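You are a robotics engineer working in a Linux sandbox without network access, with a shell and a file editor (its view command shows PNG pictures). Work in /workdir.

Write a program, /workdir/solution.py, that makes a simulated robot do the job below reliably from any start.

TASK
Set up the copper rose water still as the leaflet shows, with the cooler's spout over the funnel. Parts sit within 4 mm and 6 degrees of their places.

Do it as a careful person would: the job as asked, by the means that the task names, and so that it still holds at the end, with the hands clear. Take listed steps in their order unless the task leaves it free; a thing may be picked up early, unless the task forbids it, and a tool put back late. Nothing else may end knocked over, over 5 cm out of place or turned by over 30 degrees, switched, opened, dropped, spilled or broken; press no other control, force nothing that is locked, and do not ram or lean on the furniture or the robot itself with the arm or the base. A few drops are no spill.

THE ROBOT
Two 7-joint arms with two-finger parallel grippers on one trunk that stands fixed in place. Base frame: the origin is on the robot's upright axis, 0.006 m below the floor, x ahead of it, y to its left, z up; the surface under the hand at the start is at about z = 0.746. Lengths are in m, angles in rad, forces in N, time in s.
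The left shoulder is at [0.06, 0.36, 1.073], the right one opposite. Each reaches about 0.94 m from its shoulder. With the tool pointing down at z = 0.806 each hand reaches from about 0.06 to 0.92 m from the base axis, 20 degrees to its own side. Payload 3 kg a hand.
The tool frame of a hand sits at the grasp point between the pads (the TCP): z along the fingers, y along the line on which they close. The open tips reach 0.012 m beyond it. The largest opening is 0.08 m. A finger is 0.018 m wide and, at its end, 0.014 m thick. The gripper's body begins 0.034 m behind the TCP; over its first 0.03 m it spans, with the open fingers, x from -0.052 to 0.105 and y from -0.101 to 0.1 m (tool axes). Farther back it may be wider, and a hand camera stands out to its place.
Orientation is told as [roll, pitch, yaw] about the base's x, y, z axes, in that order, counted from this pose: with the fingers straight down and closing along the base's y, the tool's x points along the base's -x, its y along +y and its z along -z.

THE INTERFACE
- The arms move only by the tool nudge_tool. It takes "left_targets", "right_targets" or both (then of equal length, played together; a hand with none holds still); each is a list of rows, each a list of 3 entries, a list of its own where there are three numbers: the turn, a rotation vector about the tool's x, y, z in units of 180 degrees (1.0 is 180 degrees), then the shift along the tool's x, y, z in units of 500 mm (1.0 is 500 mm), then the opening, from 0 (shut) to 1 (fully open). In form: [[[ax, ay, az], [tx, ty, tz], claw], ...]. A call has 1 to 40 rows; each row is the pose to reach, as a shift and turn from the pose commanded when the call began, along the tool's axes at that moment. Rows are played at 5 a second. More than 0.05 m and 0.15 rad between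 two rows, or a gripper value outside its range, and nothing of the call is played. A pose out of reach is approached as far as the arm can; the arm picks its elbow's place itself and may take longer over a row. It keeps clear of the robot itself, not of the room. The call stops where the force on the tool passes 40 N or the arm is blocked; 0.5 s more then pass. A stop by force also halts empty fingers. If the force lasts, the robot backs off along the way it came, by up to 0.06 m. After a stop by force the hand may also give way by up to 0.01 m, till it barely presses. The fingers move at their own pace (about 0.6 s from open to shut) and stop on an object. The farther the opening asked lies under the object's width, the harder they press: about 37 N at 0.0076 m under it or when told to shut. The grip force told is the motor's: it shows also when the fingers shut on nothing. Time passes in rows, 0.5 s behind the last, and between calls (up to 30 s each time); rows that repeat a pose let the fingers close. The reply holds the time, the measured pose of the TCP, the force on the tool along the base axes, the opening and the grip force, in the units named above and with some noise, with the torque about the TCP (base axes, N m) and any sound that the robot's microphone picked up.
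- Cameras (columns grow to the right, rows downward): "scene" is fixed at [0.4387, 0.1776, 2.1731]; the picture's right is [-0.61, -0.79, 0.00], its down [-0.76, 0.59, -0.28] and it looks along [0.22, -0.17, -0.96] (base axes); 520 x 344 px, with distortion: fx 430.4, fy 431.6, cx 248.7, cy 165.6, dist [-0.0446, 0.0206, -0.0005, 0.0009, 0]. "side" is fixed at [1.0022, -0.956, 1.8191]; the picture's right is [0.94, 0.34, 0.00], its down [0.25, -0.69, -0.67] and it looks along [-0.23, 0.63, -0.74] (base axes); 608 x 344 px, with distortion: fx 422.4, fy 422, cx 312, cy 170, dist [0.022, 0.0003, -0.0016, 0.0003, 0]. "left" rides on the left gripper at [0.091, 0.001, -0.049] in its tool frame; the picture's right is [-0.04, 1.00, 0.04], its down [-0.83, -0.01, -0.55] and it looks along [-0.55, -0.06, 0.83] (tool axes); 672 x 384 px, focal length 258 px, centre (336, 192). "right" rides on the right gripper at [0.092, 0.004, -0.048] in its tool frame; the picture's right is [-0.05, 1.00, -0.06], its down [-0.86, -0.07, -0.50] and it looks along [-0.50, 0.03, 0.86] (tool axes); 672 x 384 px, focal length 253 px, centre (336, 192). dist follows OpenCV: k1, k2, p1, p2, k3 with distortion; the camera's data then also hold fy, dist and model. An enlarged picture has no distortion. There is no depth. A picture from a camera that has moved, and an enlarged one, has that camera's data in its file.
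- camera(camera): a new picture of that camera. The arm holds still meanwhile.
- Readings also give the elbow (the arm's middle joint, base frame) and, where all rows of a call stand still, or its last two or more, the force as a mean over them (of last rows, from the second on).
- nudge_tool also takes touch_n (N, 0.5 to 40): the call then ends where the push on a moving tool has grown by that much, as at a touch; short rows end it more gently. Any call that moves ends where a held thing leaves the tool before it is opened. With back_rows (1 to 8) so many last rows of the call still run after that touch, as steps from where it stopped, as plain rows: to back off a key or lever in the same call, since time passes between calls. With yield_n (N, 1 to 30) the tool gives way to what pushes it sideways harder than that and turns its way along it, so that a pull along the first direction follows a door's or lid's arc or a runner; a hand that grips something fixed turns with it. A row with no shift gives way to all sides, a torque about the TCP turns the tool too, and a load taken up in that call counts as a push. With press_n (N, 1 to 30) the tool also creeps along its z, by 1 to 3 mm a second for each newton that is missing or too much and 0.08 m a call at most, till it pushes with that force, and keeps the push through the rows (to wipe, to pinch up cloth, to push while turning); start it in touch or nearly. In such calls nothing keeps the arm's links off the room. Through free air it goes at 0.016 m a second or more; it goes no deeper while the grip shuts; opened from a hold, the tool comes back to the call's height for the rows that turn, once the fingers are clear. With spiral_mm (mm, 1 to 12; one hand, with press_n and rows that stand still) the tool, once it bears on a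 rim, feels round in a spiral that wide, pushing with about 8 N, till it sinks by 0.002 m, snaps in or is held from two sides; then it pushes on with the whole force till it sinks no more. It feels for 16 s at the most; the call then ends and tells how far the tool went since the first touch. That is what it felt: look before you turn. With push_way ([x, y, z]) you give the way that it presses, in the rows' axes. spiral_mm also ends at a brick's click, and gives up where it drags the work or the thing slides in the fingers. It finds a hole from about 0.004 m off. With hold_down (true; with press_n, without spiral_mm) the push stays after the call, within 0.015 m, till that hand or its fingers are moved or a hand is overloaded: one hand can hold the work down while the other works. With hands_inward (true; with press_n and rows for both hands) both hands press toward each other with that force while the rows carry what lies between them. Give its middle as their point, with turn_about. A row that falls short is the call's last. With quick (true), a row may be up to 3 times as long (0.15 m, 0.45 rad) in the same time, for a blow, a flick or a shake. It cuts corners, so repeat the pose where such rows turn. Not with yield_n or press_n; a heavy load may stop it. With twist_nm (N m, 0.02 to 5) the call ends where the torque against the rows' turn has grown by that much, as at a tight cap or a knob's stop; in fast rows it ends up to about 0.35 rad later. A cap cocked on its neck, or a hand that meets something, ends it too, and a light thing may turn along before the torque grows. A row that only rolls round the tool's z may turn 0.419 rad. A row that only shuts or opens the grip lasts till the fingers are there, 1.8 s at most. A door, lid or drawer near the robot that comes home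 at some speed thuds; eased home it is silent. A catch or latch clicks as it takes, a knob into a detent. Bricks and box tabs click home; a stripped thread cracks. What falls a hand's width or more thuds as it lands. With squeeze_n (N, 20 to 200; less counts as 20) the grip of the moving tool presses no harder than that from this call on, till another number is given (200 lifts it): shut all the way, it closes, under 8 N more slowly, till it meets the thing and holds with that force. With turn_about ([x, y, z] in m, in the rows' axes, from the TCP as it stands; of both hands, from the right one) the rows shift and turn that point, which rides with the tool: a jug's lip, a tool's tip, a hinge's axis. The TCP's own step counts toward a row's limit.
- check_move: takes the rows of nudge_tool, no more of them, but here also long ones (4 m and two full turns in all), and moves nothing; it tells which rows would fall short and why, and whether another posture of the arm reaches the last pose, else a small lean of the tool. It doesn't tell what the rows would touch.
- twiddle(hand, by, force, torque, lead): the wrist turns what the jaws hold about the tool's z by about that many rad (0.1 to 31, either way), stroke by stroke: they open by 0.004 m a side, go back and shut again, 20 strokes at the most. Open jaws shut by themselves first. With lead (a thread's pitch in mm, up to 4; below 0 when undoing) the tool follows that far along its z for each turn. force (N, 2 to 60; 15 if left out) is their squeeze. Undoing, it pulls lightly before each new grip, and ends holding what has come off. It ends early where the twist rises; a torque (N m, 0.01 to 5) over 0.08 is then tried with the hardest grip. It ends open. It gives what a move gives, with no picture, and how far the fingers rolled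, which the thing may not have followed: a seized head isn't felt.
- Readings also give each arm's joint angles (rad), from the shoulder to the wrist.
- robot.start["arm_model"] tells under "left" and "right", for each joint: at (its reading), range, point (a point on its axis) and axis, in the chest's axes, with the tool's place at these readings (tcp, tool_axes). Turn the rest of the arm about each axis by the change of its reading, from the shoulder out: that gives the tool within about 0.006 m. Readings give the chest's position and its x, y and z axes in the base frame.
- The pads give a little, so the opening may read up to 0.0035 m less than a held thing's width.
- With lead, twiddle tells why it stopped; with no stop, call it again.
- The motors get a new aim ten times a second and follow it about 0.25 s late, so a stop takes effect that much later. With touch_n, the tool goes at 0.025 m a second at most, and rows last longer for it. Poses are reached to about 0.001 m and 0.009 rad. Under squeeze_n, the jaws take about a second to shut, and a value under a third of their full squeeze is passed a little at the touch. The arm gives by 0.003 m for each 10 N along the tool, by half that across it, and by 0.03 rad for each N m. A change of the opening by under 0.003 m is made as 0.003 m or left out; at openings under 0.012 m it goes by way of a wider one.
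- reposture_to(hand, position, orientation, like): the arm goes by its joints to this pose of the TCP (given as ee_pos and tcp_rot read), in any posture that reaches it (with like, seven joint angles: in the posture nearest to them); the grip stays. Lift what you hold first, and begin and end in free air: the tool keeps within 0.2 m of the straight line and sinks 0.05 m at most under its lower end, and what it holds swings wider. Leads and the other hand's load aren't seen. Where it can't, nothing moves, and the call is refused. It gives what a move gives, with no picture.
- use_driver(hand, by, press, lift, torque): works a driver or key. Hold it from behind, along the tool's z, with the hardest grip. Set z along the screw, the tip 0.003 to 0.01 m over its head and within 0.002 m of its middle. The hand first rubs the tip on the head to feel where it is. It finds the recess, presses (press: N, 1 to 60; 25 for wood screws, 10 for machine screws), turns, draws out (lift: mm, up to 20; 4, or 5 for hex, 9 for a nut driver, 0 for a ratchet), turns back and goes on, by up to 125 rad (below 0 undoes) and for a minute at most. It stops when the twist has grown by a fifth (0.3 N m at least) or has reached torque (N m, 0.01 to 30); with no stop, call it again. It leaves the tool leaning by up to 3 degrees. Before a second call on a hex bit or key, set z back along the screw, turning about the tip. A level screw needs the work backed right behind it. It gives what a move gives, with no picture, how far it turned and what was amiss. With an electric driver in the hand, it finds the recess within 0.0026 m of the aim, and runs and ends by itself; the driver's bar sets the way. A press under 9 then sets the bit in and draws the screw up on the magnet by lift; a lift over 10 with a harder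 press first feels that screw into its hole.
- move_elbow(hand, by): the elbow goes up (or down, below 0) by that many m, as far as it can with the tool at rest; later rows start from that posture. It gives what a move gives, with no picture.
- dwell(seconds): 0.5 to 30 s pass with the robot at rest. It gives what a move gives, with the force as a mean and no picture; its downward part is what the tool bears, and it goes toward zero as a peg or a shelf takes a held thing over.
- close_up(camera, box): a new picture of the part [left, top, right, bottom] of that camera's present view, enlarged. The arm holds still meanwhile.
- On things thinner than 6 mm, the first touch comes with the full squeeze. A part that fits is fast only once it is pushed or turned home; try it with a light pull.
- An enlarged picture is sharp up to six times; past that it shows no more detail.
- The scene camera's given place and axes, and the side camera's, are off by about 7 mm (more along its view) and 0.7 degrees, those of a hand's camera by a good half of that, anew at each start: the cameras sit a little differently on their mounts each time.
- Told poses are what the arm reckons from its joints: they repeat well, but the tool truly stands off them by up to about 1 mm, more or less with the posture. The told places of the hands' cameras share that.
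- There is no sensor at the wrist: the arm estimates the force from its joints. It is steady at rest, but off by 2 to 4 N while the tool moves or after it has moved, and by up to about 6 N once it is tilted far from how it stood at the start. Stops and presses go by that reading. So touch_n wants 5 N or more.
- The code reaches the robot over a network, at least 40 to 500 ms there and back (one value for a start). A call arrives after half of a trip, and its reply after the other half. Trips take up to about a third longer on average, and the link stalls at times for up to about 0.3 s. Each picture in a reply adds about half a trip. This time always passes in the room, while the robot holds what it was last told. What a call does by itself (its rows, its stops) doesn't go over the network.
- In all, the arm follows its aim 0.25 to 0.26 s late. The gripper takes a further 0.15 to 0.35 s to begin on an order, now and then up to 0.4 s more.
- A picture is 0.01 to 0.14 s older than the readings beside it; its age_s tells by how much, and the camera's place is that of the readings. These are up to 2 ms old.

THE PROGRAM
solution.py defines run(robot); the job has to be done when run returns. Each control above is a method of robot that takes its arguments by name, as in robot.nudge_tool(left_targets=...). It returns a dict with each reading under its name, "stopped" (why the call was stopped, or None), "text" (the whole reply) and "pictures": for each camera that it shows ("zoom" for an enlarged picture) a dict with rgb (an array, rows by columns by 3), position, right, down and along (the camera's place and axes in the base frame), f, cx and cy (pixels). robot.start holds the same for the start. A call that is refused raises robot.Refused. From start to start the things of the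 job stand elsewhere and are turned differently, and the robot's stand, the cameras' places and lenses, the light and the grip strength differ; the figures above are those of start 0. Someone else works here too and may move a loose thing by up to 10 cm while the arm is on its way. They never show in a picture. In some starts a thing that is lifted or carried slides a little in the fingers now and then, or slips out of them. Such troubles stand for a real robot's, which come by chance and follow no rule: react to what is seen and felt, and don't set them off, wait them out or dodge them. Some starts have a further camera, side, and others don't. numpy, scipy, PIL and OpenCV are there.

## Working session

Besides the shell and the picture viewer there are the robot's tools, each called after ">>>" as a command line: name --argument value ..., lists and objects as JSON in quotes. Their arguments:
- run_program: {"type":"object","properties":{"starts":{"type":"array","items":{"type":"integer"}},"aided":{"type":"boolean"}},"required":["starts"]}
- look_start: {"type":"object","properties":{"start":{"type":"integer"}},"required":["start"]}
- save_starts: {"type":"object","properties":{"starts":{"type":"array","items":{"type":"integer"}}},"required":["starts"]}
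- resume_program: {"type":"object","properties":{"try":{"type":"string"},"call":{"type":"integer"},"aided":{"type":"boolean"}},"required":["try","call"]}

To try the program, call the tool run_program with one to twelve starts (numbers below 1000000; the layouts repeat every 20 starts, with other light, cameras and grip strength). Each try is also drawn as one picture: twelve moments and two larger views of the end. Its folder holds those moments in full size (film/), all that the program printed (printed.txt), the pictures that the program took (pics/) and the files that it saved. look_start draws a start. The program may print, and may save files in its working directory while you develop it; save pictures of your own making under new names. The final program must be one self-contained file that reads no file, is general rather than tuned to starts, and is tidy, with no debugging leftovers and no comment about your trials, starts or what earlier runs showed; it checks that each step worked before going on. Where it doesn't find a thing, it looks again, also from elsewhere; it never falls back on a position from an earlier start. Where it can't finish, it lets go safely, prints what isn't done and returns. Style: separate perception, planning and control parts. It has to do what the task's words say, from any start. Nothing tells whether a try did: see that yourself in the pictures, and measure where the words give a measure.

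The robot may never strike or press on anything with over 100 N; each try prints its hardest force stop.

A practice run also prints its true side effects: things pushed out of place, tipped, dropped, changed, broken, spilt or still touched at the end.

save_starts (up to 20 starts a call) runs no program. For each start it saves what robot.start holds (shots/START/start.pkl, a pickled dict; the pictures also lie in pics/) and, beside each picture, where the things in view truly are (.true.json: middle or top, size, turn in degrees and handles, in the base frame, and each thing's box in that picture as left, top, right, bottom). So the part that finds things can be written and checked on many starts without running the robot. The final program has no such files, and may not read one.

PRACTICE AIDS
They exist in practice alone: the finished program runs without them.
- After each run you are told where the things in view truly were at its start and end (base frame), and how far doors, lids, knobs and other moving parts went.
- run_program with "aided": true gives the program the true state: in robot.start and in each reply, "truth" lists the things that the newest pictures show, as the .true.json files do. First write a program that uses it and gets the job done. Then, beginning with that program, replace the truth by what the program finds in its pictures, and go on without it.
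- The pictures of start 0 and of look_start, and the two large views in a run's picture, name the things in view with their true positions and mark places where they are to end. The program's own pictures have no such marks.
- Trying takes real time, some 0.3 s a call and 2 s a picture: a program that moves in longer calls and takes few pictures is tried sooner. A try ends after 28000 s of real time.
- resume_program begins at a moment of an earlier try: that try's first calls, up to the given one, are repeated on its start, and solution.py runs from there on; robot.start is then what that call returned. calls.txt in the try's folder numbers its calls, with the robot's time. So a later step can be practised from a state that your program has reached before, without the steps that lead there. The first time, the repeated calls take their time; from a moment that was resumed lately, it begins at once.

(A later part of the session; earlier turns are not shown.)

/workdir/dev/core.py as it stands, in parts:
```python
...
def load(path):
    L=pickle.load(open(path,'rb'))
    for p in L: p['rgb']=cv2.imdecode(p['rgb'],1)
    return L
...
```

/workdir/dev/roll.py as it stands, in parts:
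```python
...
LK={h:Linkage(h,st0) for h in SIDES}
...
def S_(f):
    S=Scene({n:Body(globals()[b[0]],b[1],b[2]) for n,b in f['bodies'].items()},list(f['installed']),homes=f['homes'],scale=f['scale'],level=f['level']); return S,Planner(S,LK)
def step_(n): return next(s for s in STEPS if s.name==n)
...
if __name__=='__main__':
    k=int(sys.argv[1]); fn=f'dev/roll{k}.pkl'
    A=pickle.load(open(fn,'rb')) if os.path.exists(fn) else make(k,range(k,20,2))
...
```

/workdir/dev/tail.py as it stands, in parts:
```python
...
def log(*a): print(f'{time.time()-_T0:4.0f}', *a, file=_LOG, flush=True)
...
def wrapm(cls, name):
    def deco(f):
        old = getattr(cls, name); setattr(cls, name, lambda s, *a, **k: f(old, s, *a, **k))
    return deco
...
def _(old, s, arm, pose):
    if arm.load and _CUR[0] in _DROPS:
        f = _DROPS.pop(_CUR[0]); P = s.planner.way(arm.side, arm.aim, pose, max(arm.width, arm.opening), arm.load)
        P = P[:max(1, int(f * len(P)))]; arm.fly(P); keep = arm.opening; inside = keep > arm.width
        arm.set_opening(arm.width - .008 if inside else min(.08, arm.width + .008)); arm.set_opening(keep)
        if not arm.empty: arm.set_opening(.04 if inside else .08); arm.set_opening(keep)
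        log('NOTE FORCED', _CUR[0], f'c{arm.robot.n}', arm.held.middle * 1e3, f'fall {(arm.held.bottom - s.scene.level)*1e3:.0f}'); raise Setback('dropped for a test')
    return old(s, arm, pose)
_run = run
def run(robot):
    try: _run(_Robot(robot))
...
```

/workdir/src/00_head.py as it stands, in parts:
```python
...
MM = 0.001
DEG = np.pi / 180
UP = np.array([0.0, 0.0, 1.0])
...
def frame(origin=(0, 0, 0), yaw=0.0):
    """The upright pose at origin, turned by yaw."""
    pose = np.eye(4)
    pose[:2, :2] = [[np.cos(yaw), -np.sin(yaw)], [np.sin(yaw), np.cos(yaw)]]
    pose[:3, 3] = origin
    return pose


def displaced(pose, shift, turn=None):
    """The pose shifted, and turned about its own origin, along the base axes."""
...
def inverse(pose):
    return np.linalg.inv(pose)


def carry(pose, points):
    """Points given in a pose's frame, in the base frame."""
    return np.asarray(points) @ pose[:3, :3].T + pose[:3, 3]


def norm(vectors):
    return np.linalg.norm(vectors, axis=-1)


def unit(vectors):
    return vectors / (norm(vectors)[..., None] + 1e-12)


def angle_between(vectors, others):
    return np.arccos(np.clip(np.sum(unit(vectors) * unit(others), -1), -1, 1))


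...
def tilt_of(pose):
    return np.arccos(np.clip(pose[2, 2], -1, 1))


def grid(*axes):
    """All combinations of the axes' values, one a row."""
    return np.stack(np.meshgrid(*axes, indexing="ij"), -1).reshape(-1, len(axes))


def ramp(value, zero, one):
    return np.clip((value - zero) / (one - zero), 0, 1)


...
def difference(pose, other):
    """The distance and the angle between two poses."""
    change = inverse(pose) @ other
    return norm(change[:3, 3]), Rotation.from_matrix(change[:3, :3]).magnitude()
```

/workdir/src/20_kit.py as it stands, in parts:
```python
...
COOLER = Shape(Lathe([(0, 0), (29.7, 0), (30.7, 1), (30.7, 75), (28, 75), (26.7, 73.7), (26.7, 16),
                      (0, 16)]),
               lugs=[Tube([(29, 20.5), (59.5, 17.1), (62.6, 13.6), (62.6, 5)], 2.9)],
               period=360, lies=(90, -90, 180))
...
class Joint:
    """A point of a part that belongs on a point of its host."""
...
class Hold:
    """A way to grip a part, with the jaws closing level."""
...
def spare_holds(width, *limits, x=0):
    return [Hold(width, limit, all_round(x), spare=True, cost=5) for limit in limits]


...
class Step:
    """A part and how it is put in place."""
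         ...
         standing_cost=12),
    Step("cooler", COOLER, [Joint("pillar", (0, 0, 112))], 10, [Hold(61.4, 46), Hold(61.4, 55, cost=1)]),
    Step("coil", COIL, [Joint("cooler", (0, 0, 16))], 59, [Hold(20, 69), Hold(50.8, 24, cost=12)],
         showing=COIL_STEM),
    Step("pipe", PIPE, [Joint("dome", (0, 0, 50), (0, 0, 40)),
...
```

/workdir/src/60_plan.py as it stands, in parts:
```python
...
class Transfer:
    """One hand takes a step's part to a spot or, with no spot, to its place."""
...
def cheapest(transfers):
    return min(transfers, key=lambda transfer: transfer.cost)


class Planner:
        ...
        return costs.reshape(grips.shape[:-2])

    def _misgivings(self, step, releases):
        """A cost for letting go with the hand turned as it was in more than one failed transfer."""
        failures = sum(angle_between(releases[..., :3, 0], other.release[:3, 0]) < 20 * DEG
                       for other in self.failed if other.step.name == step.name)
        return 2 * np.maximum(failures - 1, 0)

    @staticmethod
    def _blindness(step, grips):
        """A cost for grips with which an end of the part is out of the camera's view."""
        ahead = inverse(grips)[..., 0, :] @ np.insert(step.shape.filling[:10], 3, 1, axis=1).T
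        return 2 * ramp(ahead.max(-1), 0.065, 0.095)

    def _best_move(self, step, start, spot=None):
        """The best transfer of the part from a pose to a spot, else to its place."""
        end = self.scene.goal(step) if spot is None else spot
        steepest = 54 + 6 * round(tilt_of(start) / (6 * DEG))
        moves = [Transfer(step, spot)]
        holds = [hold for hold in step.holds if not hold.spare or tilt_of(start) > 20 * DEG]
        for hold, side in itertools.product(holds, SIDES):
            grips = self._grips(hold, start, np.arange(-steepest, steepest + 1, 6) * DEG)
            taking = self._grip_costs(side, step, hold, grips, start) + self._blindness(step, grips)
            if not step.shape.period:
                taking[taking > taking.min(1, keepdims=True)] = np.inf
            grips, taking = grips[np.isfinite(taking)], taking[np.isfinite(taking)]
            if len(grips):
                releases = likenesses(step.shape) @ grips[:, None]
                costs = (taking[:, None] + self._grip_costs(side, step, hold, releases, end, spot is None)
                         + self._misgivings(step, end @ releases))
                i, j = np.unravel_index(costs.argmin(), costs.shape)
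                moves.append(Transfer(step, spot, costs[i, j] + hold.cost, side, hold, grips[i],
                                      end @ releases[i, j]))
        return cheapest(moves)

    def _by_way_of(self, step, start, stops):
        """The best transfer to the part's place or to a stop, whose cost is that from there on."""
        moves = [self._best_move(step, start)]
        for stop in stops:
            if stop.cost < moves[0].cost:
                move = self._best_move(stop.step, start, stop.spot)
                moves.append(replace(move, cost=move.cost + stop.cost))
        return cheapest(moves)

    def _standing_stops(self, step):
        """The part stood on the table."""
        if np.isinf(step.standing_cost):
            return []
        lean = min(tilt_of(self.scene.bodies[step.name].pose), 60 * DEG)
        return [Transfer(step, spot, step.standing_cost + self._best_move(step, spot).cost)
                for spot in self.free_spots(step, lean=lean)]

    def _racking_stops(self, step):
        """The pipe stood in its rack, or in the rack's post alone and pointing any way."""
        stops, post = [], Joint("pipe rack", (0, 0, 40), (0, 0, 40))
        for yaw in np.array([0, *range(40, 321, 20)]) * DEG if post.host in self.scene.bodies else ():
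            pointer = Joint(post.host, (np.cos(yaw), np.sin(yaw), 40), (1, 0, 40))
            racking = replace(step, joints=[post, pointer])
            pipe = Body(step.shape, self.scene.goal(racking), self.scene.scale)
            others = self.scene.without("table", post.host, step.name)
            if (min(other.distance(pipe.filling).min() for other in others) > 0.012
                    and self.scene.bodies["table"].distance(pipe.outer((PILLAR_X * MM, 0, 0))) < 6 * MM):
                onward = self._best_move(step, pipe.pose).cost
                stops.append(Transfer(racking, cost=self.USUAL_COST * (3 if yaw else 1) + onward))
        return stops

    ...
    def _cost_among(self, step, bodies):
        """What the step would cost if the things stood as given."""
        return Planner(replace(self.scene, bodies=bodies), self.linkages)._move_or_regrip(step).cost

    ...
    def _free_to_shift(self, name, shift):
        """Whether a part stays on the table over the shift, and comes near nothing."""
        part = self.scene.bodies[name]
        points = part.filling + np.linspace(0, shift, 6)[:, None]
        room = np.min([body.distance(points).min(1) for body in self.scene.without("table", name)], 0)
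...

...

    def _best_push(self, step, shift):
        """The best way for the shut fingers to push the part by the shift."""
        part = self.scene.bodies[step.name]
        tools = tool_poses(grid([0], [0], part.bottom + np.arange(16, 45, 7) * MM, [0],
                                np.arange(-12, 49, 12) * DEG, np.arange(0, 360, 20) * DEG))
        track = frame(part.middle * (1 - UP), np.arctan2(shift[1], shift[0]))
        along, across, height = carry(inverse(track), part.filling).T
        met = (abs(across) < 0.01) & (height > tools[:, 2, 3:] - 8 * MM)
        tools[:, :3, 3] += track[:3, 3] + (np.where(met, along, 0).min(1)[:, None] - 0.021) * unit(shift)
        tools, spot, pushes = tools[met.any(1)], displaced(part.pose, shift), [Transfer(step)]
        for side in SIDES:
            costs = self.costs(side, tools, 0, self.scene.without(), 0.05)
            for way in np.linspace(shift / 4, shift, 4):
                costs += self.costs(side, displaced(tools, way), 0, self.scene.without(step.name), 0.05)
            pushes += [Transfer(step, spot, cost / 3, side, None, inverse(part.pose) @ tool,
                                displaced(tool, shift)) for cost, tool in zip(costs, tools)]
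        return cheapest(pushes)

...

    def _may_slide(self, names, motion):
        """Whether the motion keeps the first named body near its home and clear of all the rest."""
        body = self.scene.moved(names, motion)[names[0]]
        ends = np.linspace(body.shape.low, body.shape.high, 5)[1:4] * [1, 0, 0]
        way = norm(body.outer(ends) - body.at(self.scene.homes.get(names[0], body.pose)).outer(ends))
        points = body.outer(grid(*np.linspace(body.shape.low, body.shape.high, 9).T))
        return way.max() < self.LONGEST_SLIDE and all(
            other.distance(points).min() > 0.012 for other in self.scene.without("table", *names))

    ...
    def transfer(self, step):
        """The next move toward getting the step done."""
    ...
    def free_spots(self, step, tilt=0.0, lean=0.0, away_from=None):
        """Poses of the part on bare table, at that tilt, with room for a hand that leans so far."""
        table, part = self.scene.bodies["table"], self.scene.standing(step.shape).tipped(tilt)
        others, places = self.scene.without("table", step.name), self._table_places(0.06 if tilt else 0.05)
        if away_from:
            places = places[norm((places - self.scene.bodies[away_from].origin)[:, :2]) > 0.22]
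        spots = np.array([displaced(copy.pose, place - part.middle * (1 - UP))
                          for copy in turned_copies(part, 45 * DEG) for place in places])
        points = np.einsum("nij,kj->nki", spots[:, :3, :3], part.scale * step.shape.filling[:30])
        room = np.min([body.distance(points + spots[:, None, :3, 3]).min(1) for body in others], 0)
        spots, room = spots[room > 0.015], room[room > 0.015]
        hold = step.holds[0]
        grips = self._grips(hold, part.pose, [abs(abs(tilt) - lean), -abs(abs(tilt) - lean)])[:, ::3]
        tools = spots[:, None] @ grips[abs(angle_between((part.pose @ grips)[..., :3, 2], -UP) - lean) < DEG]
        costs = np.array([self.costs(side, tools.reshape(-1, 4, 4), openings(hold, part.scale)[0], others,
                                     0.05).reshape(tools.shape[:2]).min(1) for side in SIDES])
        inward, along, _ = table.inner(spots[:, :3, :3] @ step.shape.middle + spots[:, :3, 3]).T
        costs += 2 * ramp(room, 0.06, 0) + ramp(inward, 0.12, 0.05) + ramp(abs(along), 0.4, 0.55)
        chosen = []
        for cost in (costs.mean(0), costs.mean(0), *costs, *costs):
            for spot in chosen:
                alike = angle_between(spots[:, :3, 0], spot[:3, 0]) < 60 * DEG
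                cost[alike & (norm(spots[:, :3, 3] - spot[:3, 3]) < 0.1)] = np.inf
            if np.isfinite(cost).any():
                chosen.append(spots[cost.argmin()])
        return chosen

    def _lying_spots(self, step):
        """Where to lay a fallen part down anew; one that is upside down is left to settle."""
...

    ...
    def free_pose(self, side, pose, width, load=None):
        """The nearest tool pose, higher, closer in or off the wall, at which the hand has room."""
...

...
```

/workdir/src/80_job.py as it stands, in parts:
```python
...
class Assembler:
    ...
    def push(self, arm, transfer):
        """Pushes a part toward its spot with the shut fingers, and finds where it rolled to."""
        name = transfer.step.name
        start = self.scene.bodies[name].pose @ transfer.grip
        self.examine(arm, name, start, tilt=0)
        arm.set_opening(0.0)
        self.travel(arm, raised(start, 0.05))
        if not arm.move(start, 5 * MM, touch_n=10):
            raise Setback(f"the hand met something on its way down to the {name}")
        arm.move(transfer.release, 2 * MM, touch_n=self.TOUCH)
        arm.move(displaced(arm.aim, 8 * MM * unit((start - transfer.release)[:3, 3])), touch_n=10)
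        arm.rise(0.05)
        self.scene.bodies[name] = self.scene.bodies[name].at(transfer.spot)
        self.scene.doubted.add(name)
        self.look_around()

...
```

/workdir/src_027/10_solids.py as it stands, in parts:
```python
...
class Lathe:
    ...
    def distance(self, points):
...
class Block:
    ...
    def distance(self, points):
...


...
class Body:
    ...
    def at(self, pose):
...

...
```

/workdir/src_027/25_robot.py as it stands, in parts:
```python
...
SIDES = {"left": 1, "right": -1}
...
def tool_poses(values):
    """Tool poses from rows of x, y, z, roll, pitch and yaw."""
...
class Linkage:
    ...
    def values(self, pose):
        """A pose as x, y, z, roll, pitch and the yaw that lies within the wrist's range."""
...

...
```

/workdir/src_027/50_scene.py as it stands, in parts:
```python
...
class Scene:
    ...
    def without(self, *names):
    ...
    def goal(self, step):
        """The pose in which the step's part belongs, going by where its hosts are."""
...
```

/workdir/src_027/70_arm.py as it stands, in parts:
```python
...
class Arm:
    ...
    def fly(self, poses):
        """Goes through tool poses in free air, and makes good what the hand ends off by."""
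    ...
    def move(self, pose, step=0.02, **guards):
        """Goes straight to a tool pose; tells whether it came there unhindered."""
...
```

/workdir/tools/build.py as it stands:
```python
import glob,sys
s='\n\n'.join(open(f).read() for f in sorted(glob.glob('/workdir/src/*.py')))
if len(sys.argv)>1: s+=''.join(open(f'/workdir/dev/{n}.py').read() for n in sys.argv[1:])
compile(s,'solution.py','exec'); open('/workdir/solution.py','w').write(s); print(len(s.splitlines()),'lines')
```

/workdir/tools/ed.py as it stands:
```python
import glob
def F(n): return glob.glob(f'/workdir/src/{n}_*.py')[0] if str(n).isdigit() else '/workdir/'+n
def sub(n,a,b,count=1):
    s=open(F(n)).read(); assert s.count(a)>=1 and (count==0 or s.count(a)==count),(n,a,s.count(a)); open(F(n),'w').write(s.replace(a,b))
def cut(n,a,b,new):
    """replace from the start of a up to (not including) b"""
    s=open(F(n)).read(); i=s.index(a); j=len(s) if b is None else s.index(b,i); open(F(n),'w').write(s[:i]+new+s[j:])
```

```bash
cat /tmp/r0.txt /tmp/r1.txt
```

```text
leg l. cl. c. l. l. c. l. l. cccX66 .
plate l. l. . . l. l. l. .
phial . c. l. l. l. l.
pillar . l. l. . . l. . l. . cl.
funnel l. . p. l. . cl. p. l. cl. c.
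cooler s. ls. s.
coil . . . l.
pipe l. X15 l. X30 l. l. l. l. X73 l.
thermometer p. . . . l. p. l. X65 l. .
sieve l.
dome l. . . l. .
column l. . l. . .
boiler . p.
leg . cl. . pccpl. l. l. pppp. l. c. c. . .
dome l. . . . l. . . .
phial l. l. cl. . . cl. l. l. s.
pillar l. l. l. l. l. . . . . l.
funnel c. c. cp. c. cl. l. l. pppppppX62 cl. l.
cooler ls. X37 pppppppX63 s.
coil . . l. l. l. .
pipe l. l. l. X29 . l. . X65 l. X85
thermometer . X17 X23 X30 . . . . . .
plate l. l. c. l. l. l.
column l.
sieve l.
```

```bash
cd /workdir && cat dev/top.py | head -20 | cut -c1-250; cat > dev/roll2.py <<'EOF'
from roll import *
for a in sys.argv[1:]:
    k,i=map(int,a.split(':')); f=pickle.load(open(f'dev/roll{k}.pkl','rb'))[i]; S,P=S_(f); step=step_(f['name']); b=S.bodies[step.name]
    tight=replace(step,holds=[replace(h,gape=7,play=min(h.play,6)) for h in step.holds])
    print(a,step.name,(b.middle*1e3).round(),'tilt',round(tilt_of(b.pose)/DEG),'reach',[round(norm(b.middle-l.shoulder),2) for l in LK.values()],{n:round(o.distance(b.filling).min()*1e3) for n,o in S.bodies.items() if n!=step.name and o.distance(b.filling).min()<.05},'take',round(P._best_move(tight,b.pose,b.pose).cost,1),end=' ')
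    if step.name=='pipe': print('rack',min([round(t.cost) for t in P._racking_stops(step) if np.isfinite(t.cost)]+[999]),end=' ')
    print('lying',len(P._lying_spots(step)))
EOF
python dev/roll2.py 0:15 0:30 0:73 1:29 1:65 1:85 0:65 1:17 1:23 1:30 1:37 1:63 1:62 0:66 | sed 's/np.float64//g'
```

```text
from fits import *
def top(S,extra=(),k=.55):
    im=np.full((int(720*k),int(1400*k),3),255,np.uint8)
    px=lambda p:np.int32(np.c_[(.65-p[:,1])*1e3*k,(1.15-p[:,0])*1e3*k])
    for n,b in [*S.bodies.items(),*[('*',b) for b in extra]]:
        if n=='walls': continue
        for s in b.shape.solids:
            p=b.outer(s.edges(b.inner(b.middle+[.3,.2,3]),3*MM)[0]); c=(0,0,255) if n=='*' else (0,0,0) if b.upright or n=='leaflet' else (255,0,0)
            for q in px(p): cv2.circle(im,tuple(map(int,q)),0,c)
    return im
if __name__=='__main__':
    ims=[]
    for r in sys.argv[1:]:
        F,_=fits(rundir(r)); S,P=S_([f for f in F if f['kind']=='plan'][-1]); ims.append(top(S)); cv2.putText(ims[-1],r,(5,20),0,.6,(255,0,255),2)
    cv2.imwrite('/workdir/pics/m.png',mont(ims,2,1))
0:15 pipe [ 839. -227.  772.] tilt 88 reach [(1.02), (0.85)] {'table': 22, 'board': 1, 'pipe rack': 42, 'phial': 26, 'pillar': 3, 'funnel': 45} take inf rack 7 lying 6
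0:30 pipe [ 874. -219.  741.] tilt 88 reach [(1.05), (0.89)] {'table': 1, 'board': 6, 'leaflet': 25} take inf rack 15 lying 6
0:73 pipe [883. -81. 773.] tilt 88 reach [(0.98), (0.92)] {'table': 22, 'board': 1, 'phial': 17, 'pillar': 9, 'funnel': 40} take 23.1 rack 9 lying 6
1:29 pipe [883. -45. 769.] tilt 88 reach [(0.97), (0.93)] {'table': 23, 'board': 1, 'pipe rack': 28, 'phial': 4, 'pillar': 5, 'funnel': 39} take inf rack 10 lying 6
1:65 pipe [ 900. -230.  745.] tilt 88 reach [(1.08), (0.91)] {'table': 1, 'board': 20, 'pipe rack': 3} take inf rack 7 lying 6
1:85 pipe [ 907. -213.  740.] tilt 88 reach [(1.08), (0.92)] {'table': 1, 'board': 26, 'leaflet': 46, 'pipe rack': 6} take inf rack 10 lying 6
0:65 thermometer [ 707. -152.  757.] tilt 57 reach [(0.88), (0.75)] {'table': 1, 'board': 6} take inf lying 6
1:17 thermometer [ 818. -151.  765.] tilt 57 reach [(0.96), (0.84)] {'table': 22, 'board': 2, 'phial': 8, 'pillar': 16, 'funnel': 28} take inf lying 6
1:23 thermometer [ 951. -368.  741.] tilt 57 reach [(1.2), (0.95)] {'table': 1, 'small parts rack': 2} take inf lying 6
1:30 thermometer [830. -97. 751.] tilt 57 reach [(0.95), (0.87)] {'table': 1, 'board': 3, 'phial': 21, 'funnel': 49} take inf lying 6
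1:37 cooler [ 717. -375.  779.] tilt 180 reach [(1.03), (0.72)] {'table': 1, 'leg rack': 47} take inf lying 6
1:63 cooler [ 782. -317.  768.] tilt 90 reach [(1.04), (0.78)] {'table': 1, 'pipe rack': 40, 'small parts rack': 36} take 3.6 lying 6
1:62 funnel [ 733. -231.  751.] tilt 62 reach [(0.95), (0.76)] {'table': 1, 'cooler': 8, 'small parts rack': 27} take inf lying 6
0:66 third leg [579. 188. 752.] tilt 90 reach [(0.63), (0.82)] {'table': 1, 'sieve plate': 18, 'leg rack': 3} take inf lying 5
```

```bash
cd /workdir && PYTHONPATH=tools python - <<'EOF'
from ed import *
cut('60','    def _best_push(','    def _may_slide','''    @staticmethod
    def _contacts(part, way):
        """Where the fingertips may push a lying part that way, and where they may drag it by its top."""
        points, middle = part.filling, part.middle * (1 - UP)
        along, across = (points - middle) @ way, (points - middle) @ np.cross(UP, way)
        behind = []
        for height in part.bottom + np.arange(4, 33, 7) * MM:
            met = (abs(across) < 0.01) & (points[:, 2] > height + 3 * MM)
            if met.any():
                behind.append(middle + (along[met].min() - 0.02) * way + height * UP)
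        top = points[:, 2].max()
        on_top = points[points[:, 2] > top - 2 * MM] * (1 - UP) * 0.9 + middle * 0.1 + (top - 1.5 * MM) * UP
        rolls = not part.shape.period and abs(way @ part.pose[:3, 0]) > 0.5
        return np.reshape(behind, (-1, 3)), on_top[:0 if rolls else 4]

    def _best_push(self, step, shift):
        """The best way for the shut fingers to move the part by the shift."""
        part, others = self.scene.bodies[step.name], self.scene.without(step.name)
        values = grid([0], [0], [0], [0], np.arange(-12, 49, 12) * DEG, np.arange(0, 360, 20) * DEG)
        on_tiptoe = tool_poses(values) @ [frame((-9 * MM * np.sign(pitch) * -1, 0, -0.012)) for pitch in values[:, 4]]
        behind, on_top = self._contacts(part, unit(shift))
        pushes = [Transfer(step)]
        for side, (points, cost, obstacles) in itertools.product(
                SIDES, ((behind, 0, [*others, part]), (on_top, 3 * self.USUAL_COST, others))):
            tools = np.reshape([displaced(on_tiptoe, point) for point in points], (-1, 4, 4))
            costs = cost + self.costs(side, tools, 0, obstacles, 0.05)
            for way in np.linspace(shift, shift / 4, 4):
                tools, costs = tools[np.isfinite(costs)], costs[np.isfinite(costs)]
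                costs += self.costs(side, displaced(tools, way), 0, others, 0.05) / 4
            pushes += [Transfer(step, displaced(part.pose, shift), cost, side, None, inverse(part.pose) @ tool,
                                displaced(tool, shift)) for cost, tool in zip(costs, tools)]
        return cheapest(pushes)

    def _pushes(self, step):
        """Pushes that bring a fallen part to where it can be gripped, rather not toward the table's edge."""
        pushes = []
        for yaw, length in grid(np.arange(0, 360, 20) * DEG, [0.03, 0.06, 0.1, 0.15]):
            shift = carry(frame(yaw=yaw), (length, 0, 0))
            push = self._best_push(step, shift) if self._free_to_shift(step.name, shift) else Transfer(step)
            if np.isfinite(push.cost):
                gripping = self._best_move(step, push.spot, push.spot).cost
                pushes.append(replace(push, cost=push.cost + gripping + 5 * ramp(np.cos(yaw), 0, -1)))
        for push in sorted(pushes, key=lambda push: push.cost)[:6]:
            bodies = {**self.scene.bodies, step.name: self.scene.bodies[step.name].at(push.spot)}
            yield replace(push, cost=push.cost + min(self._cost_among(step, bodies), 300))

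''')
sub('20','''    Step("cooler", COOLER, [Joint("pillar", (0, 0, 112))], 10, [Hold(61.4, 46), Hold(61.4, 55, cost=1)]),
''','''    Step("cooler", COOLER, [Joint("pillar", (0, 0, 112))], 10,
         [Hold(61.4, 46), Hold(61.4, 55, cost=1), *spare_holds(61.4, 28)]),
''')
EOF
python - <<'EOF'
import sys; sys.path.insert(0,'dev')
from roll import *
T=tool_poses([0,0,0,0,.4,0])[0]; print(carry(T,[(.009,0,.012),(-.009,0,.012)])*1e3)
f=pickle.load(open(f'dev/roll1.pkl','rb'))[63]; S,P=S_(f); step=step_('cooler'); b=S.bodies['cooler']
stops=P._standing_stops(step); print([round(s.cost) if np.isfinite(s.cost) else -1 for s in stops])
for sp in P._lying_spots(step): print(round(P._best_move(step,b.pose,sp).cost,1),round(P._by_way_of(step,sp,stops).cost,1),end=' | ')
EOF
```

```text
[[-12.96   0.    -7.55]
 [  3.62   0.   -14.56]]
[10, -1, -1, -1, -1, -1]
2.2 inf | 9.9 inf | inf inf | 2.3 inf | inf inf | 2.7 inf | 
```

```bash
cd /workdir && PYTHONPATH=tools python - <<'EOF'
from ed import *
sub('60','''        on_tiptoe = tool_poses(values) @ [frame((-9 * MM * np.sign(pitch) * -1, 0, -0.012)) for pitch in values[:, 4]]
''','''        on_tiptoe = tool_poses(values) @ [frame((9 * MM * sign, 0, -0.012)) for sign in np.sign(values[:, 4])]
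''')
sub('60','''            pushes += [Transfer(step, displaced(part.pose, shift), cost, side, None, inverse(part.pose) @ tool,
                                displaced(tool, shift)) for cost, tool in zip(costs, tools)]
''','''            pushes += [Transfer(step, spot, cost, side, None, inverse(part.pose) @ tool,
                                displaced(tool, shift)) for cost, tool in zip(costs, tools)]
''')
sub('60','''        pushes = [Transfer(step)]
        for side, (points, cost, obstacles)''','''        spot, pushes = displaced(part.pose, shift), [Transfer(step)]
        for side, (points, extra, obstacles)''')
sub('60','costs = cost + self.costs(side, tools, 0, obstacles, 0.05)','costs = extra + self.costs(side, tools, 0, obstacles, 0.05)')
cut('60','    def _standing_stops','    def _racking_stops','''    def _standing_stops(self, step):
        """The part stood on the table. For a fallen one that is a gain, even with no direct way on."""
        if np.isinf(step.standing_cost):
            return []
        lean = min(tilt_of(self.scene.bodies[step.name].pose), 60 * DEG)
        worst = 10 * self.USUAL_COST if lean > 20 * DEG else np.inf
        return [Transfer(step, spot, step.standing_cost + min(self._best_move(step, spot).cost, worst))
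                for spot in self.free_spots(step, lean=lean)]

''')
sub('60','''        chosen = []
''','''        costs += 0.1 * angle_between(spots[:, :3, 0], self.scene.bodies["board"].pose[:3, 0])
        chosen = []
''')
sub('80','''        if not arm.move(start, 5 * MM, touch_n=10):
''','''        arm.move(start, 3 * MM, touch_n=15)
        if difference(arm.pose, start)[0] > 4 * MM:
''')
sub('80','arm.move(transfer.release, 2 * MM, touch_n=self.TOUCH)','arm.move(transfer.release, 2 * MM, touch_n=10)')
EOF
python tools/lint.py; export OMP_NUM_THREADS=1; (timeout 3000 python dev/roll.py 0 'X|p' > /tmp/r0.txt 2>&1 & timeout 3000 python dev/roll.py 1 'X|p' > /tmp/r1.txt 2>&1; wait); cat /tmp/r0.txt /tmp/r1.txt | sed -E 's/ [cls]*\.//g'
```

```text
long lines [] total 2283
leg cccX66
plate
phial
pillar
funnel p. p.
cooler
coil
pipe pl. X30 pl.
thermometer p. p. p.
sieve
dome
column
boiler p.
leg pl. p.
dome
phial
pillar
funnel cp. csfffcX62
cooler
coil
pipe p. X65 X85
thermometer X17 X23 p.
plate
column
sieve
```

```bash
cd /workdir && PYTHONPATH=tools python - <<'EOF'
from ed import *
sub('60','''        """The part stood on the table. For a fallen one that is a gain, even with no direct way on."""''','''        """The part stood on the table. A fallen one may have to be turned there afterwards."""''')
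sub('60','''if lean > 20 * DEG else np.inf''','''if lean > 20 * DEG and step.shape.period else np.inf''')
EOF
python - <<'EOF'
import sys; sys.path.insert(0,'dev')
from roll import *
f=pickle.load(open(f'dev/roll1.pkl','rb'))[62]; S,P=S_(f); step=step_('funnel'); g=S.goal(step); print(f['st'],g[:3,3],P._best_move(step,g).cost,P._best_move(step,S.homes['funnel']).cost)
T=P.transfer(step); print(T.step.name,T.spot[:3,3]); S.bodies[T.step.name]=S.bodies[T.step.name].at(T.spot); print(P._best_move(step,g).cost)
EOF
```

```text
15 [ 0.92 -0.09  0.81] inf inf
cooler [ 0.63 -0.02  0.74]
inf
```

```bash
cd /workdir && PYTHONPATH=tools python - <<'EOF'
from ed import *
sub('dev/tail.py','''arm.fly(P); keep = arm.opening;''','''arm.fly(P)
        if _ST >= 10000:
            v = arm.linkage.values(arm.aim); T = [s.planner.free_pose(arm.side, tool_poses(v + [0, 0, 0, 0, d, 0])[0], arm.width, arm.load) for d in ((.65,) if v[4] < .25 else (-.65,))]
            with suppress(Setback): arm.fly(s.planner.way(arm.side, arm.aim, T[0], arm.width, arm.load))
        keep = arm.opening;''')
sub('dev/tail.py','''_run = run
''','''_MODE = _ST // 10000 if _ST < 100000 else 0; _PUSHED = set(); _ct = Planner._contacts
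@wrapm(Planner, 'transfer')
def _(old, p, step):
    if _MODE in (1, 2) and step.name not in _PUSHED and tilt_of(p.scene.bodies[step.name].pose) > .4:
        _PUSHED.add(step.name); Planner._contacts = staticmethod(lambda *a: [c if i + 1 == _MODE else c[:0] for i, c in enumerate(_ct(*a))])
        t = cheapest([Transfer(step), *p._pushes(step)]); Planner._contacts = staticmethod(_ct)
        if np.isfinite(t.cost): return t
    return old(p, step)
@wrapm(Assembler, 'push')
def _(old, s, arm, t):
    b = s.scene.bodies[t.step.name]; log('NOTE PUSH', t.step.name, b.middle * 1e3, '>', b.at(t.spot).middle * 1e3); return old(s, arm, t)
_run = run
''')
EOF
python tools/lint.py; python tools/build.py tail
```

```text
long lines [] total 2283
2402 lines
```

>>> run_program --starts '[14054,24055,18056,23057,11058,13059]' --aided true

```text
start 14054: the program ran to its end; ended at 538 s after 237 calls; force stops 0; side effects: none; picture: runs/030_start14054/film.png
truly, at the start (base frame, m): spirit burner middle [0.648, 0.23, 0.768], turned -55.0 degrees; tripod leg middle [0.67, 0.129, 0.798], turned -97.0 degrees; tripod leg middle [0.644, 0.093, 0.798], turned 78.0 degrees; tripod leg middle [0.618, 0.057, 0.798], turned -114.0 degrees; tripod ring middle [0.886, 0.102, 0.753], turned -106.0 degrees; copper boiler middle [0.889, 0.218, 0.784], turned -123.0 degrees; sieve plate middle [0.633, -0.026, 0.784], turned -93.0 degrees; copper column middle [0.773, 0.079, 0.779], turned -89.0 degrees; petal sieve middle [0.621, -0.167, 0.775], turned -114.0 degrees; copper dome middle [0.621, -0.473, 0.78], turned -102.0 degrees; wooden pillar middle [0.649, -0.377, 0.816], turned -32.0 degrees; blue phial middle [0.703, -0.503, 0.779], turned -81.0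 degrees; small funnel middle [0.626, -0.312, 0.777], turned 38.0 degrees; copper cooler middle [0.726, -0.404, 0.785], turned -119.0 degrees; cooling coil middle [0.729, 0.191, 0.79], turned -122.0 degrees; swan neck pipe middle [0.834, -0.522, 0.801], turned 67.0 degrees
truly, at the end (base frame, m): spirit burner middle [0.841, -0.1, 0.79], turned -86.0 degrees; tripod leg middle [0.796, -0.124, 0.798], turned -102.0 degrees; tripod leg middle [0.841, -0.049, 0.798], turned 43.0 degrees; tripod leg middle [0.884, -0.126, 0.798], turned 159.0 degrees; tripod ring middle [0.738, 0.018, 0.753], turned 165.0 degrees; copper boiler middle [0.889, 0.218, 0.784], turned -123.0 degrees; sieve plate middle [0.633, -0.026, 0.784], turned -93.0 degrees; copper column middle [0.816, 0.34, 0.779], turned -80.0 degrees; petal sieve middle [0.621, -0.167, 0.775], turned -114.0 degrees; copper dome middle [0.621, -0.473, 0.78], turned -102.0 degrees; wooden pillar middle [0.649, -0.377, 0.816], turned -32.0 degrees; blue phial middle [0.703, -0.503, 0.779], turned -81.0 degrees; small funnel middle [0.626, -0.312, 0.777], turned 38.0 degrees; copper cooler middle [0.726, -0.404, 0.785], turned -119.0 degrees; cooling coil middle [0.729, 0.191, 0.79], turned -122.0 degrees; swan neck pipe middle [0.834, -0.522, 0.801], turned 67.0 degrees
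Setback: the left hand was stopped on its way.
Setback: the left hand was stopped on its way.
Setback: the left hand was stopped on its way.
Setback: the left hand was stopped on its way.
Setback: the left hand was stopped on its way.
Setback: the left hand was stopped on its way.
Setback: the left hand was stopped on its way.
The hands are not parked: the left hand was stopped on its way.
Not done: ring, boiler, sieve plate, column, petal sieve, dome, phial, pillar, funnel, cooler, coil, pipe, thermometer.

start 24055: the program ran to its end; ended at 2906 s after 934 calls; force stops 0; side effects: none; picture: runs/030_start24055/film.png
truly, at the start (base frame, m): spirit burner middle [0.721, 0.231, 0.758], turned -62.0 degrees; tripod leg middle [0.61, 0.212, 0.787], turned 105.0 degrees; tripod leg middle [0.62, 0.171, 0.787], turned 117.0 degrees; tripod leg middle [0.63, 0.13, 0.787], turned -124.0 degrees; tripod ring middle [0.924, 0.166, 0.744], turned -68.0 degrees; copper boiler middle [0.853, 0.316, 0.773], turned -105.0 degrees; sieve plate middle [0.72, -0.384, 0.773], turned -92.0 degrees; copper column middle [0.767, 0.322, 0.768], turned -65.0 degrees; petal sieve middle [0.678, -0.096, 0.764], turned -114.0 degrees; copper dome middle [0.632, 0.358, 0.769], turned -97.0 degrees; wooden pillar middle [0.656, -0.2, 0.803], turned -97.0 degrees; blue phial middle [0.64, 0.078, 0.768], turned -109.0 degrees; small funnel middle [0.668, -0.264, 0.766], turned 71.0 degrees; copper cooler middle [0.787, -0.267, 0.774], turned -94.0 degrees; cooling coil middle [0.822, -0.473, 0.779], turned -104.0 degrees; swan neck pipe middle [0.899, -0.319, 0.789], turned -69.0 degrees
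truly, at the end (base frame, m): spirit burner middle [0.763, 0.045, 0.778], turned -114.0 degrees; tripod leg middle [0.715, 0.055, 0.787], turned 20.0 degrees; tripod leg middle [0.778, -0.001, 0.787], turned -178.0 degrees; tripod leg middle [0.795, 0.081, 0.787], turned 151.0 degrees; tripod ring middle [0.766, 0.038, 0.824], turned -162.0 degrees; copper boiler middle [0.764, 0.045, 0.851], turned -107.0 degrees; sieve plate middle [0.763, 0.045, 0.855], turned 116.0 degrees; copper column middle [0.765, 0.044, 0.902], turned -62.0 degrees; petal sieve middle [0.766, 0.044, 0.919], turned -55.0 degrees; copper dome middle [0.765, 0.044, 0.95], turned 111.0 degrees; wooden pillar middle [0.822, -0.015, 0.778], turned 171.0 degrees; blue phial middle [0.894, -0.071, 0.788], turned -30.0 degrees; small funnel middle [0.668, -0.264, 0.766], turned 71.0 degrees; copper cooler middle [0.787, -0.267, 0.774], turned -94.0 degrees; cooling coil middle [0.822, -0.473, 0.779], turned -104.0 degrees; swan neck pipe middle [0.899, -0.319, 0.789], turned -69.0 degrees
Setback: dropped for a test.
Not done: pillar, funnel, cooler, coil, pipe, thermometer.

start 18056: the program ran to its end; ended at 2873 s after 976 calls; force stops 0; side effects: none; picture: runs/030_start18056/film.png
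truly, at the start (base frame, m): spirit burner middle [0.689, -0.093, 0.764], turned -100.0 degrees; tripod leg middle [0.596, 0.281, 0.793], turned 25.0 degrees; tripod leg middle [0.604, 0.24, 0.793], turned 63.0 degrees; tripod leg middle [0.613, 0.199, 0.793], turned -146.0 degrees; tripod ring middle [0.845, 0.285, 0.75], turned -98.0 degrees; copper boiler middle [0.905, 0.431, 0.779], turned -58.0 degrees; sieve plate middle [0.611, 0.109, 0.779], turned -66.0 degrees; copper column middle [0.697, 0.376, 0.774], turned -69.0 degrees; petal sieve middle [0.839, -0.421, 0.77], turned -116.0 degrees; copper dome middle [0.622, 0.385, 0.775], turned -124.0 degrees; wooden pillar middle [0.652, -0.152, 0.81], turned -150.0 degrees; blue phial middle [0.696, 0.225, 0.774], turned -94.0 degrees; small funnel middle [0.696, -0.2, 0.772], turned -174.0 degrees; copper cooler middle [0.8, -0.212, 0.78], turned -74.0 degrees; cooling coil middle [0.81, -0.304, 0.785], turned -66.0 degrees; swan neck pipe middle [0.925, -0.311, 0.796], turned -103.0 degrees
truly, at the end (base frame, m): spirit burner middle [0.839, 0.1, 0.785], turned 17.0 degrees; tripod leg middle [0.819, 0.055, 0.793], turned -129.0 degrees; tripod leg middle [0.809, 0.139, 0.793], turned -70.0 degrees; tripod leg middle [0.887, 0.106, 0.793], turned 88.0 degrees; tripod ring middle [0.836, 0.093, 0.83], turned 157.0 degrees; copper boiler middle [0.839, 0.099, 0.858], turned -15.0 degrees; sieve plate middle [0.839, 0.099, 0.861], turned -152.0 degrees; copper column middle [0.975, 0.3, 0.773], turned -5.0 degrees; petal sieve middle [0.839, -0.421, 0.77], turned -116.0 degrees; copper dome middle [0.622, 0.385, 0.775], turned -124.0 degrees; wooden pillar middle [0.652, -0.152, 0.81], turned -150.0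 degrees; blue phial middle [0.651, 0.233, 0.774], turned 6.0 degrees; small funnel middle [0.696, -0.2, 0.772], turned -174.0 degrees; copper cooler middle [0.8, -0.212, 0.78], turned -74.0 degrees; cooling coil middle [0.81, -0.304, 0.785], turned -66.0 degrees; swan neck pipe middle [0.925, -0.311, 0.796], turned -103.0 degrees
Setback: dropped for a test.
Setback: dropped for a test.
Setback: dropped for a test.
Setback: the sieve plate is not where it was.
Setback: dropped for a test.
Setback: no hand can bring the column to its place.
Setback: no hand can bring the column to its place.
Setback: no hand can bring the column to its place.
Setback: no hand can bring the column to its place.
Setback: no hand can bring the column to its place.
Setback: no hand can bring the column to its place.
Setback: no hand can bring the column to its place.
Setback: no hand can bring the column to its place.
Not done: column, petal sieve, dome, phial, pillar, funnel, cooler, coil, pipe, thermometer.

start 23057: the program ran to its end; ended at 2977 s after 1220 calls; force stops 0; side effects: none; picture: runs/030_start23057/film.png
truly, at the start (base frame, m): spirit burner middle [0.718, 0.211, 0.762], turned -72.0 degrees; tripod leg middle [0.62, 0.295, 0.792], turned -90.0 degrees; tripod leg middle [0.604, 0.255, 0.792], turned -121.0 degrees; tripod leg middle [0.588, 0.215, 0.792], turned -53.0 degrees; tripod ring middle [0.839, 0.266, 0.748], turned -109.0 degrees; copper boiler middle [0.903, 0.41, 0.777], turned -67.0 degrees; sieve plate middle [0.64, 0.131, 0.777], turned -83.0 degrees; copper column middle [0.697, 0.404, 0.773], turned -113.0 degrees; petal sieve middle [0.681, 0.021, 0.769], turned -100.0 degrees; copper dome middle [0.589, 0.431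, 0.774], turned -96.0 degrees; wooden pillar middle [0.658, -0.24, 0.809], turned 24.0 degrees; blue phial middle [0.747, -0.293, 0.773], turned -91.0 degrees; small funnel middle [0.645, -0.305, 0.771], turned 97.0 degrees; copper cooler middle [0.653, -0.1, 0.779], turned -98.0 degrees; cooling coil middle [0.776, -0.243, 0.784], turned -61.0 degrees; swan neck pipe middle [0.894, -0.279, 0.795], turned -69.0 degrees
truly, at the end (base frame, m): spirit burner middle [0.828, 0.12, 0.783], turned 126.0 degrees; tripod leg middle [0.803, 0.078, 0.792], turned 131.0 degrees; tripod leg middle [0.805, 0.164, 0.792], turned 48.0 degrees; tripod leg middle [0.878, 0.119, 0.792], turned -153.0 degrees; tripod ring middle [0.837, 0.12, 0.83], turned -91.0 degrees; copper boiler middle [0.829, 0.12, 0.857], turned -68.0 degrees; sieve plate middle [0.828, 0.121, 0.861], turned 87.0 degrees; copper column middle [0.829, 0.12, 0.91], turned 56.0 degrees; petal sieve middle [0.829, 0.121, 0.927], turned 59.0 degrees; copper dome middle [0.829, 0.12, 0.958], turned 73.0 degrees; wooden pillar middle [0.825, 0.001, 0.807], turned -127.0 degrees; blue phial middle [0.824, -0.059, 0.794], turned -114.0 degrees; small funnel middle [0.825, -0.058, 0.828], turned 57.0 degrees; copper cooler middle [0.825, -0.016, 0.89], turned -92.0 degrees; cooling coil middle [0.825, 0.001, 0.91], turned 102.0 degrees; swan neck pipe middle [0.827, 0.06, 0.985], turned -92.0 degrees
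Setback: the burner is not where it was.
Setback: dropped for a test.
Setback: dropped for a test.
Setback: dropped for a test.
Setback: dropped for a test.
Setback: the thermometer was not made out in the fingers.
The still is set up.

start 11058: the program ran to its end; ended at 1940 s after 680 calls; force stops 0; side effects: none; picture: runs/030_start11058/film.png
truly, at the start (base frame, m): spirit burner middle [0.617, 0.378, 0.769], turned -131.0 degrees; tripod leg middle [0.626, 0.28, 0.798], turned -176.0 degrees; tripod leg middle [0.633, 0.238, 0.798], turned 19.0 degrees; tripod leg middle [0.641, 0.196, 0.798], turned 118.0 degrees; tripod ring middle [0.887, 0.215, 0.754], turned -99.0 degrees; copper boiler middle [0.743, 0.316, 0.784], turned -135.0 degrees; sieve plate middle [0.68, 0.063, 0.784], turned -77.0 degrees; copper column middle [0.857, 0.386, 0.779], turned -69.0 degrees; petal sieve middle [0.65, -0.106, 0.775], turned -74.0 degrees; copper dome middle [0.727, 0.154, 0.78], turned -89.0 degrees; wooden pillar middle [0.64, -0.317, 0.815], turned -17.0 degrees; blue phial middle [0.678, -0.488, 0.779], turned -72.0 degrees; small funnel middle [0.638, -0.251, 0.777], turned -18.0 degrees; copper cooler middle [0.724, -0.315, 0.785], turned -82.0 degrees; cooling coil middle [0.769, -0.384, 0.79], turned -84.0 degrees; swan neck pipe middle [0.848, -0.407, 0.801], turned 78.0 degrees
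truly, at the end (base frame, m): spirit burner middle [0.817, 0.03, 0.789], turned 89.0 degrees; tripod leg middle [0.626, 0.28, 0.798], turned -176.0 degrees; tripod leg middle [0.716, 0.026, 0.755], turned -159.0 degrees; tripod leg middle [0.641, 0.196, 0.798], turned 118.0 degrees; tripod ring middle [0.702, 0.456, 0.754], turned 120.0 degrees; copper boiler middle [0.743, 0.316, 0.784], turned -135.0 degrees; sieve plate middle [0.673, 0.064, 0.784], turned -77.0 degrees; copper column middle [0.857, 0.386, 0.779], turned -69.0 degrees; petal sieve middle [0.65, -0.106, 0.775], turned -74.0 degrees; copper dome middle [0.727, 0.154, 0.78], turned -89.0 degrees; wooden pillar middle [0.64, -0.317, 0.815], turned -17.0 degrees; blue phial middle [0.678, -0.488, 0.779], turned -72.0 degrees; small funnel middle [0.638, -0.251, 0.777], turned -18.0 degrees; copper cooler middle [0.724, -0.315, 0.785], turned -82.0 degrees; cooling coil middle [0.769, -0.384, 0.79], turned -84.0 degrees; swan neck pipe middle [0.848, -0.407, 0.801], turned 78.0 degrees
Setback: dropped for a test.
Setback: the first leg was not found.
Setback: the first leg was not found.
Setback: the first leg was not found.
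Setback: no hand can bring the first leg to its place.
Setback: no hand can bring the first leg to its place.
Setback: the first leg was not found.
Not done: first leg, second leg, third leg, ring, boiler, sieve plate, column, petal sieve, dome, phial, pillar, funnel, cooler, coil, pipe, thermometer.

start 13059: the program ran to its end; ended at 3376 s after 1271 calls; force stops 0; side effects: none; picture: runs/030_start13059/film.png
truly, at the start (base frame, m): spirit burner middle [0.682, 0.221, 0.753], turned -90.0 degrees; tripod leg middle [0.606, 0.291, 0.783], turned 35.0 degrees; tripod leg middle [0.603, 0.249, 0.783], turned 24.0 degrees; tripod leg middle [0.601, 0.206, 0.783], turned 134.0 degrees; tripod ring middle [0.827, 0.239, 0.739], turned -114.0 degrees; copper boiler middle [0.822, 0.367, 0.768], turned -77.0 degrees; sieve plate middle [0.659, 0.109, 0.768], turned -95.0 degrees; copper column middle [0.693, 0.339, 0.764], turned -125.0 degrees; petal sieve middle [0.594, -0.071, 0.76], turned -75.0 degrees; copper dome middle [0.725, 0.43, 0.765], turned -97.0 degrees; wooden pillar middle [0.612, -0.423, 0.8], turned 129.0 degrees; blue phial middle [0.75, -0.428, 0.764], turned -102.0 degrees; small funnel middle [0.611, -0.357, 0.762], turned -72.0 degrees; copper cooler middle [0.621, -0.177, 0.77], turned -91.0 degrees; cooling coil middle [0.757, -0.257, 0.775], turned -108.0 degrees; swan neck pipe middle [0.881, -0.354, 0.785], turned 119.0 degrees
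truly, at the end (base frame, m): spirit burner middle [0.811, 0.021, 0.774], turned 165.0 degrees; tripod leg middle [0.86, 0.026, 0.783], turned 125.0 degrees; tripod leg middle [0.783, 0.062, 0.783], turned 103.0 degrees; tripod leg middle [0.79, -0.023, 0.783], turned 175.0 degrees; tripod ring middle [0.808, 0.014, 0.82], turned 155.0 degrees; copper boiler middle [0.811, 0.022, 0.848], turned -143.0 degrees; sieve plate middle [0.812, 0.023, 0.852], turned 70.0 degrees; copper column middle [0.811, 0.022, 0.9], turned 21.0 degrees; petal sieve middle [0.811, 0.023, 0.917], turned 41.0 degrees; copper dome middle [0.811, 0.023, 0.948], turned 65.0 degrees; wooden pillar middle [0.822, -0.096, 0.798], turned 83.0 degrees; blue phial middle [0.827, -0.155, 0.784], turned -7.0 degrees; small funnel middle [0.828, -0.154, 0.819], turned -138.0 degrees; copper cooler middle [0.824, -0.113, 0.88], turned -85.0 degrees; cooling coil middle [0.822, -0.095, 0.9], turned -148.0 degrees; swan neck pipe middle [0.817, -0.036, 0.975], turned -85.0 degrees
Setback: dropped for a test.
Setback: dropped for a test.
Setback: dropped for a test.
Setback: the coil slipped out of the fingers.
Setback: dropped for a test.
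The still is set up.
```

```bash
cd /workdir; grep -E '==|SETBACK|NOTE' runs/030_start14054/log.txt | cut -c1-110 | head -12; grep -m1 -B7 -A7 SETBACK runs/030_start14054/log.txt | sed -E 's/ +/ /g' | cut -c1-210
```

```text
 175 == burner right hold 0 cost 5.5 pitch,yaw [ 36. 180.] 
 229 == first leg right hold 0 cost 5.1 pitch,yaw [ 24.  -85.7] 
 276 == second leg right hold 0 cost 4.6 pitch,yaw [ 18.  224.3] 
 321 == third leg right hold 0 cost 3.4 pitch,yaw [-6.   4.3] 
 385 == column left hold 0 cost 23.1 pitch,yaw [  0. -20.] SPOT [817.1 339.2 748.4]
 424 == ring left hold 0 cost 15.7 pitch,yaw [  36.  -155.9] SPOT [741.1  25.8 748.4]
 456 == ring right hold 0 cost 4.0 pitch,yaw [ 11.8 205.4] 
 457 SETBACK the left hand was stopped on its way
 460 SETBACK the left hand was stopped on its way
 462 SETBACK the left hand was stopped on its way
 463 SETBACK the left hand was stopped on its way
 464 SETBACK the left hand was stopped on its way
 453 mv c225 t516 l n10 [740.2 26.1 808.1] [ 0.6 37. 113.7] F [-2.6 1.1 -0.6] w 32.2 q [-0.4 1.3 1. 1.6 -0.9 0.4 -3.6] 
 454 mv c226 t518 l n9 [705.8 108.7 833.6] [ 0.6 37. 113.7] F [-1.2 1.4 -0.5] w 32.2 q [-0.7 1.2 1.1 1.8 -1. 0.4 -3.6] 
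 455 fit #50 ring 2 q 0.84 d [ 0.5 -0.5 1.6] at [741.6 25.3 754.8] tilt [ 0.4 -0.4] yaw -74.5
 455 RESULT ring off [ 0.5 -0.5 1.6] tilt 0.6 yaw 0.5 q 0.84
 455 plan #51
 456 == ring right hold 0 cost 4.0 pitch,yaw [ 11.8 205.4] 
 457 mv c228 t521 l n18 [704.9 108.5 961.6] [ 0.5 36.9 113.7] F [-2.6 0.8 0.7] w 32.2 q [-0.8 1.1 1.3 1.9 -0.9 0.6 -3.5] STOP stopped in row 6 (left hand): the arm was blocked; the comma
 457 SETBACK the left hand was stopped on its way
 459 mv c229 t525 l n14 {'touch_n': 14} [ 704.6 108.4 1021.3] [ 0.6 37. 113.7] F [-1.4 1.7 -0.8] w 32.2 q [-0.9 1.1 1.4 1.9 -0.9 0.7 -3.5] 
 460 mv c230 t527 l n13 [ 679.8 106.5 1108.3] [ -1.2 34.6 103.9] F [-2.2 2.7 -0.6] w 32.2 q [-0.9 1.1 1.6 1.8 -0.9 1. -3.6] STOP stopped in row 6 (left hand): the arm was blocked; the comma
 460 SETBACK the left hand was stopped on its way
 462 mv c231 t531 l n14 {'touch_n': 14} [ 680.4 108.5 1168.4] [ -1.1 34.6 103.9] F [-1.6 3.3 -0.1] w 32.2 q [-0.9 1.1 1.7 1.7 -0.8 1.1 -3.6] 
 462 mv c232 t533 l n23 [ 650.1 142.2 1198.9] [-1. 30.1 89.7] F [-0.1 0.6 1.6] w 32.2 q [-0.6 1.7 2.3 1.6 -1.4 1.9 -3.6] 
 462 SETBACK the left hand was stopped on its way
 463 mv c233 t534 l n21 [ 646.9 144.6 1208.6] [-0.7 29.6 89.5] F [-0.7 2.1 1.5] w 32.2 q [-0.5 1.7 2.4 1.6 -1.4 1.9 -3.6] 
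```

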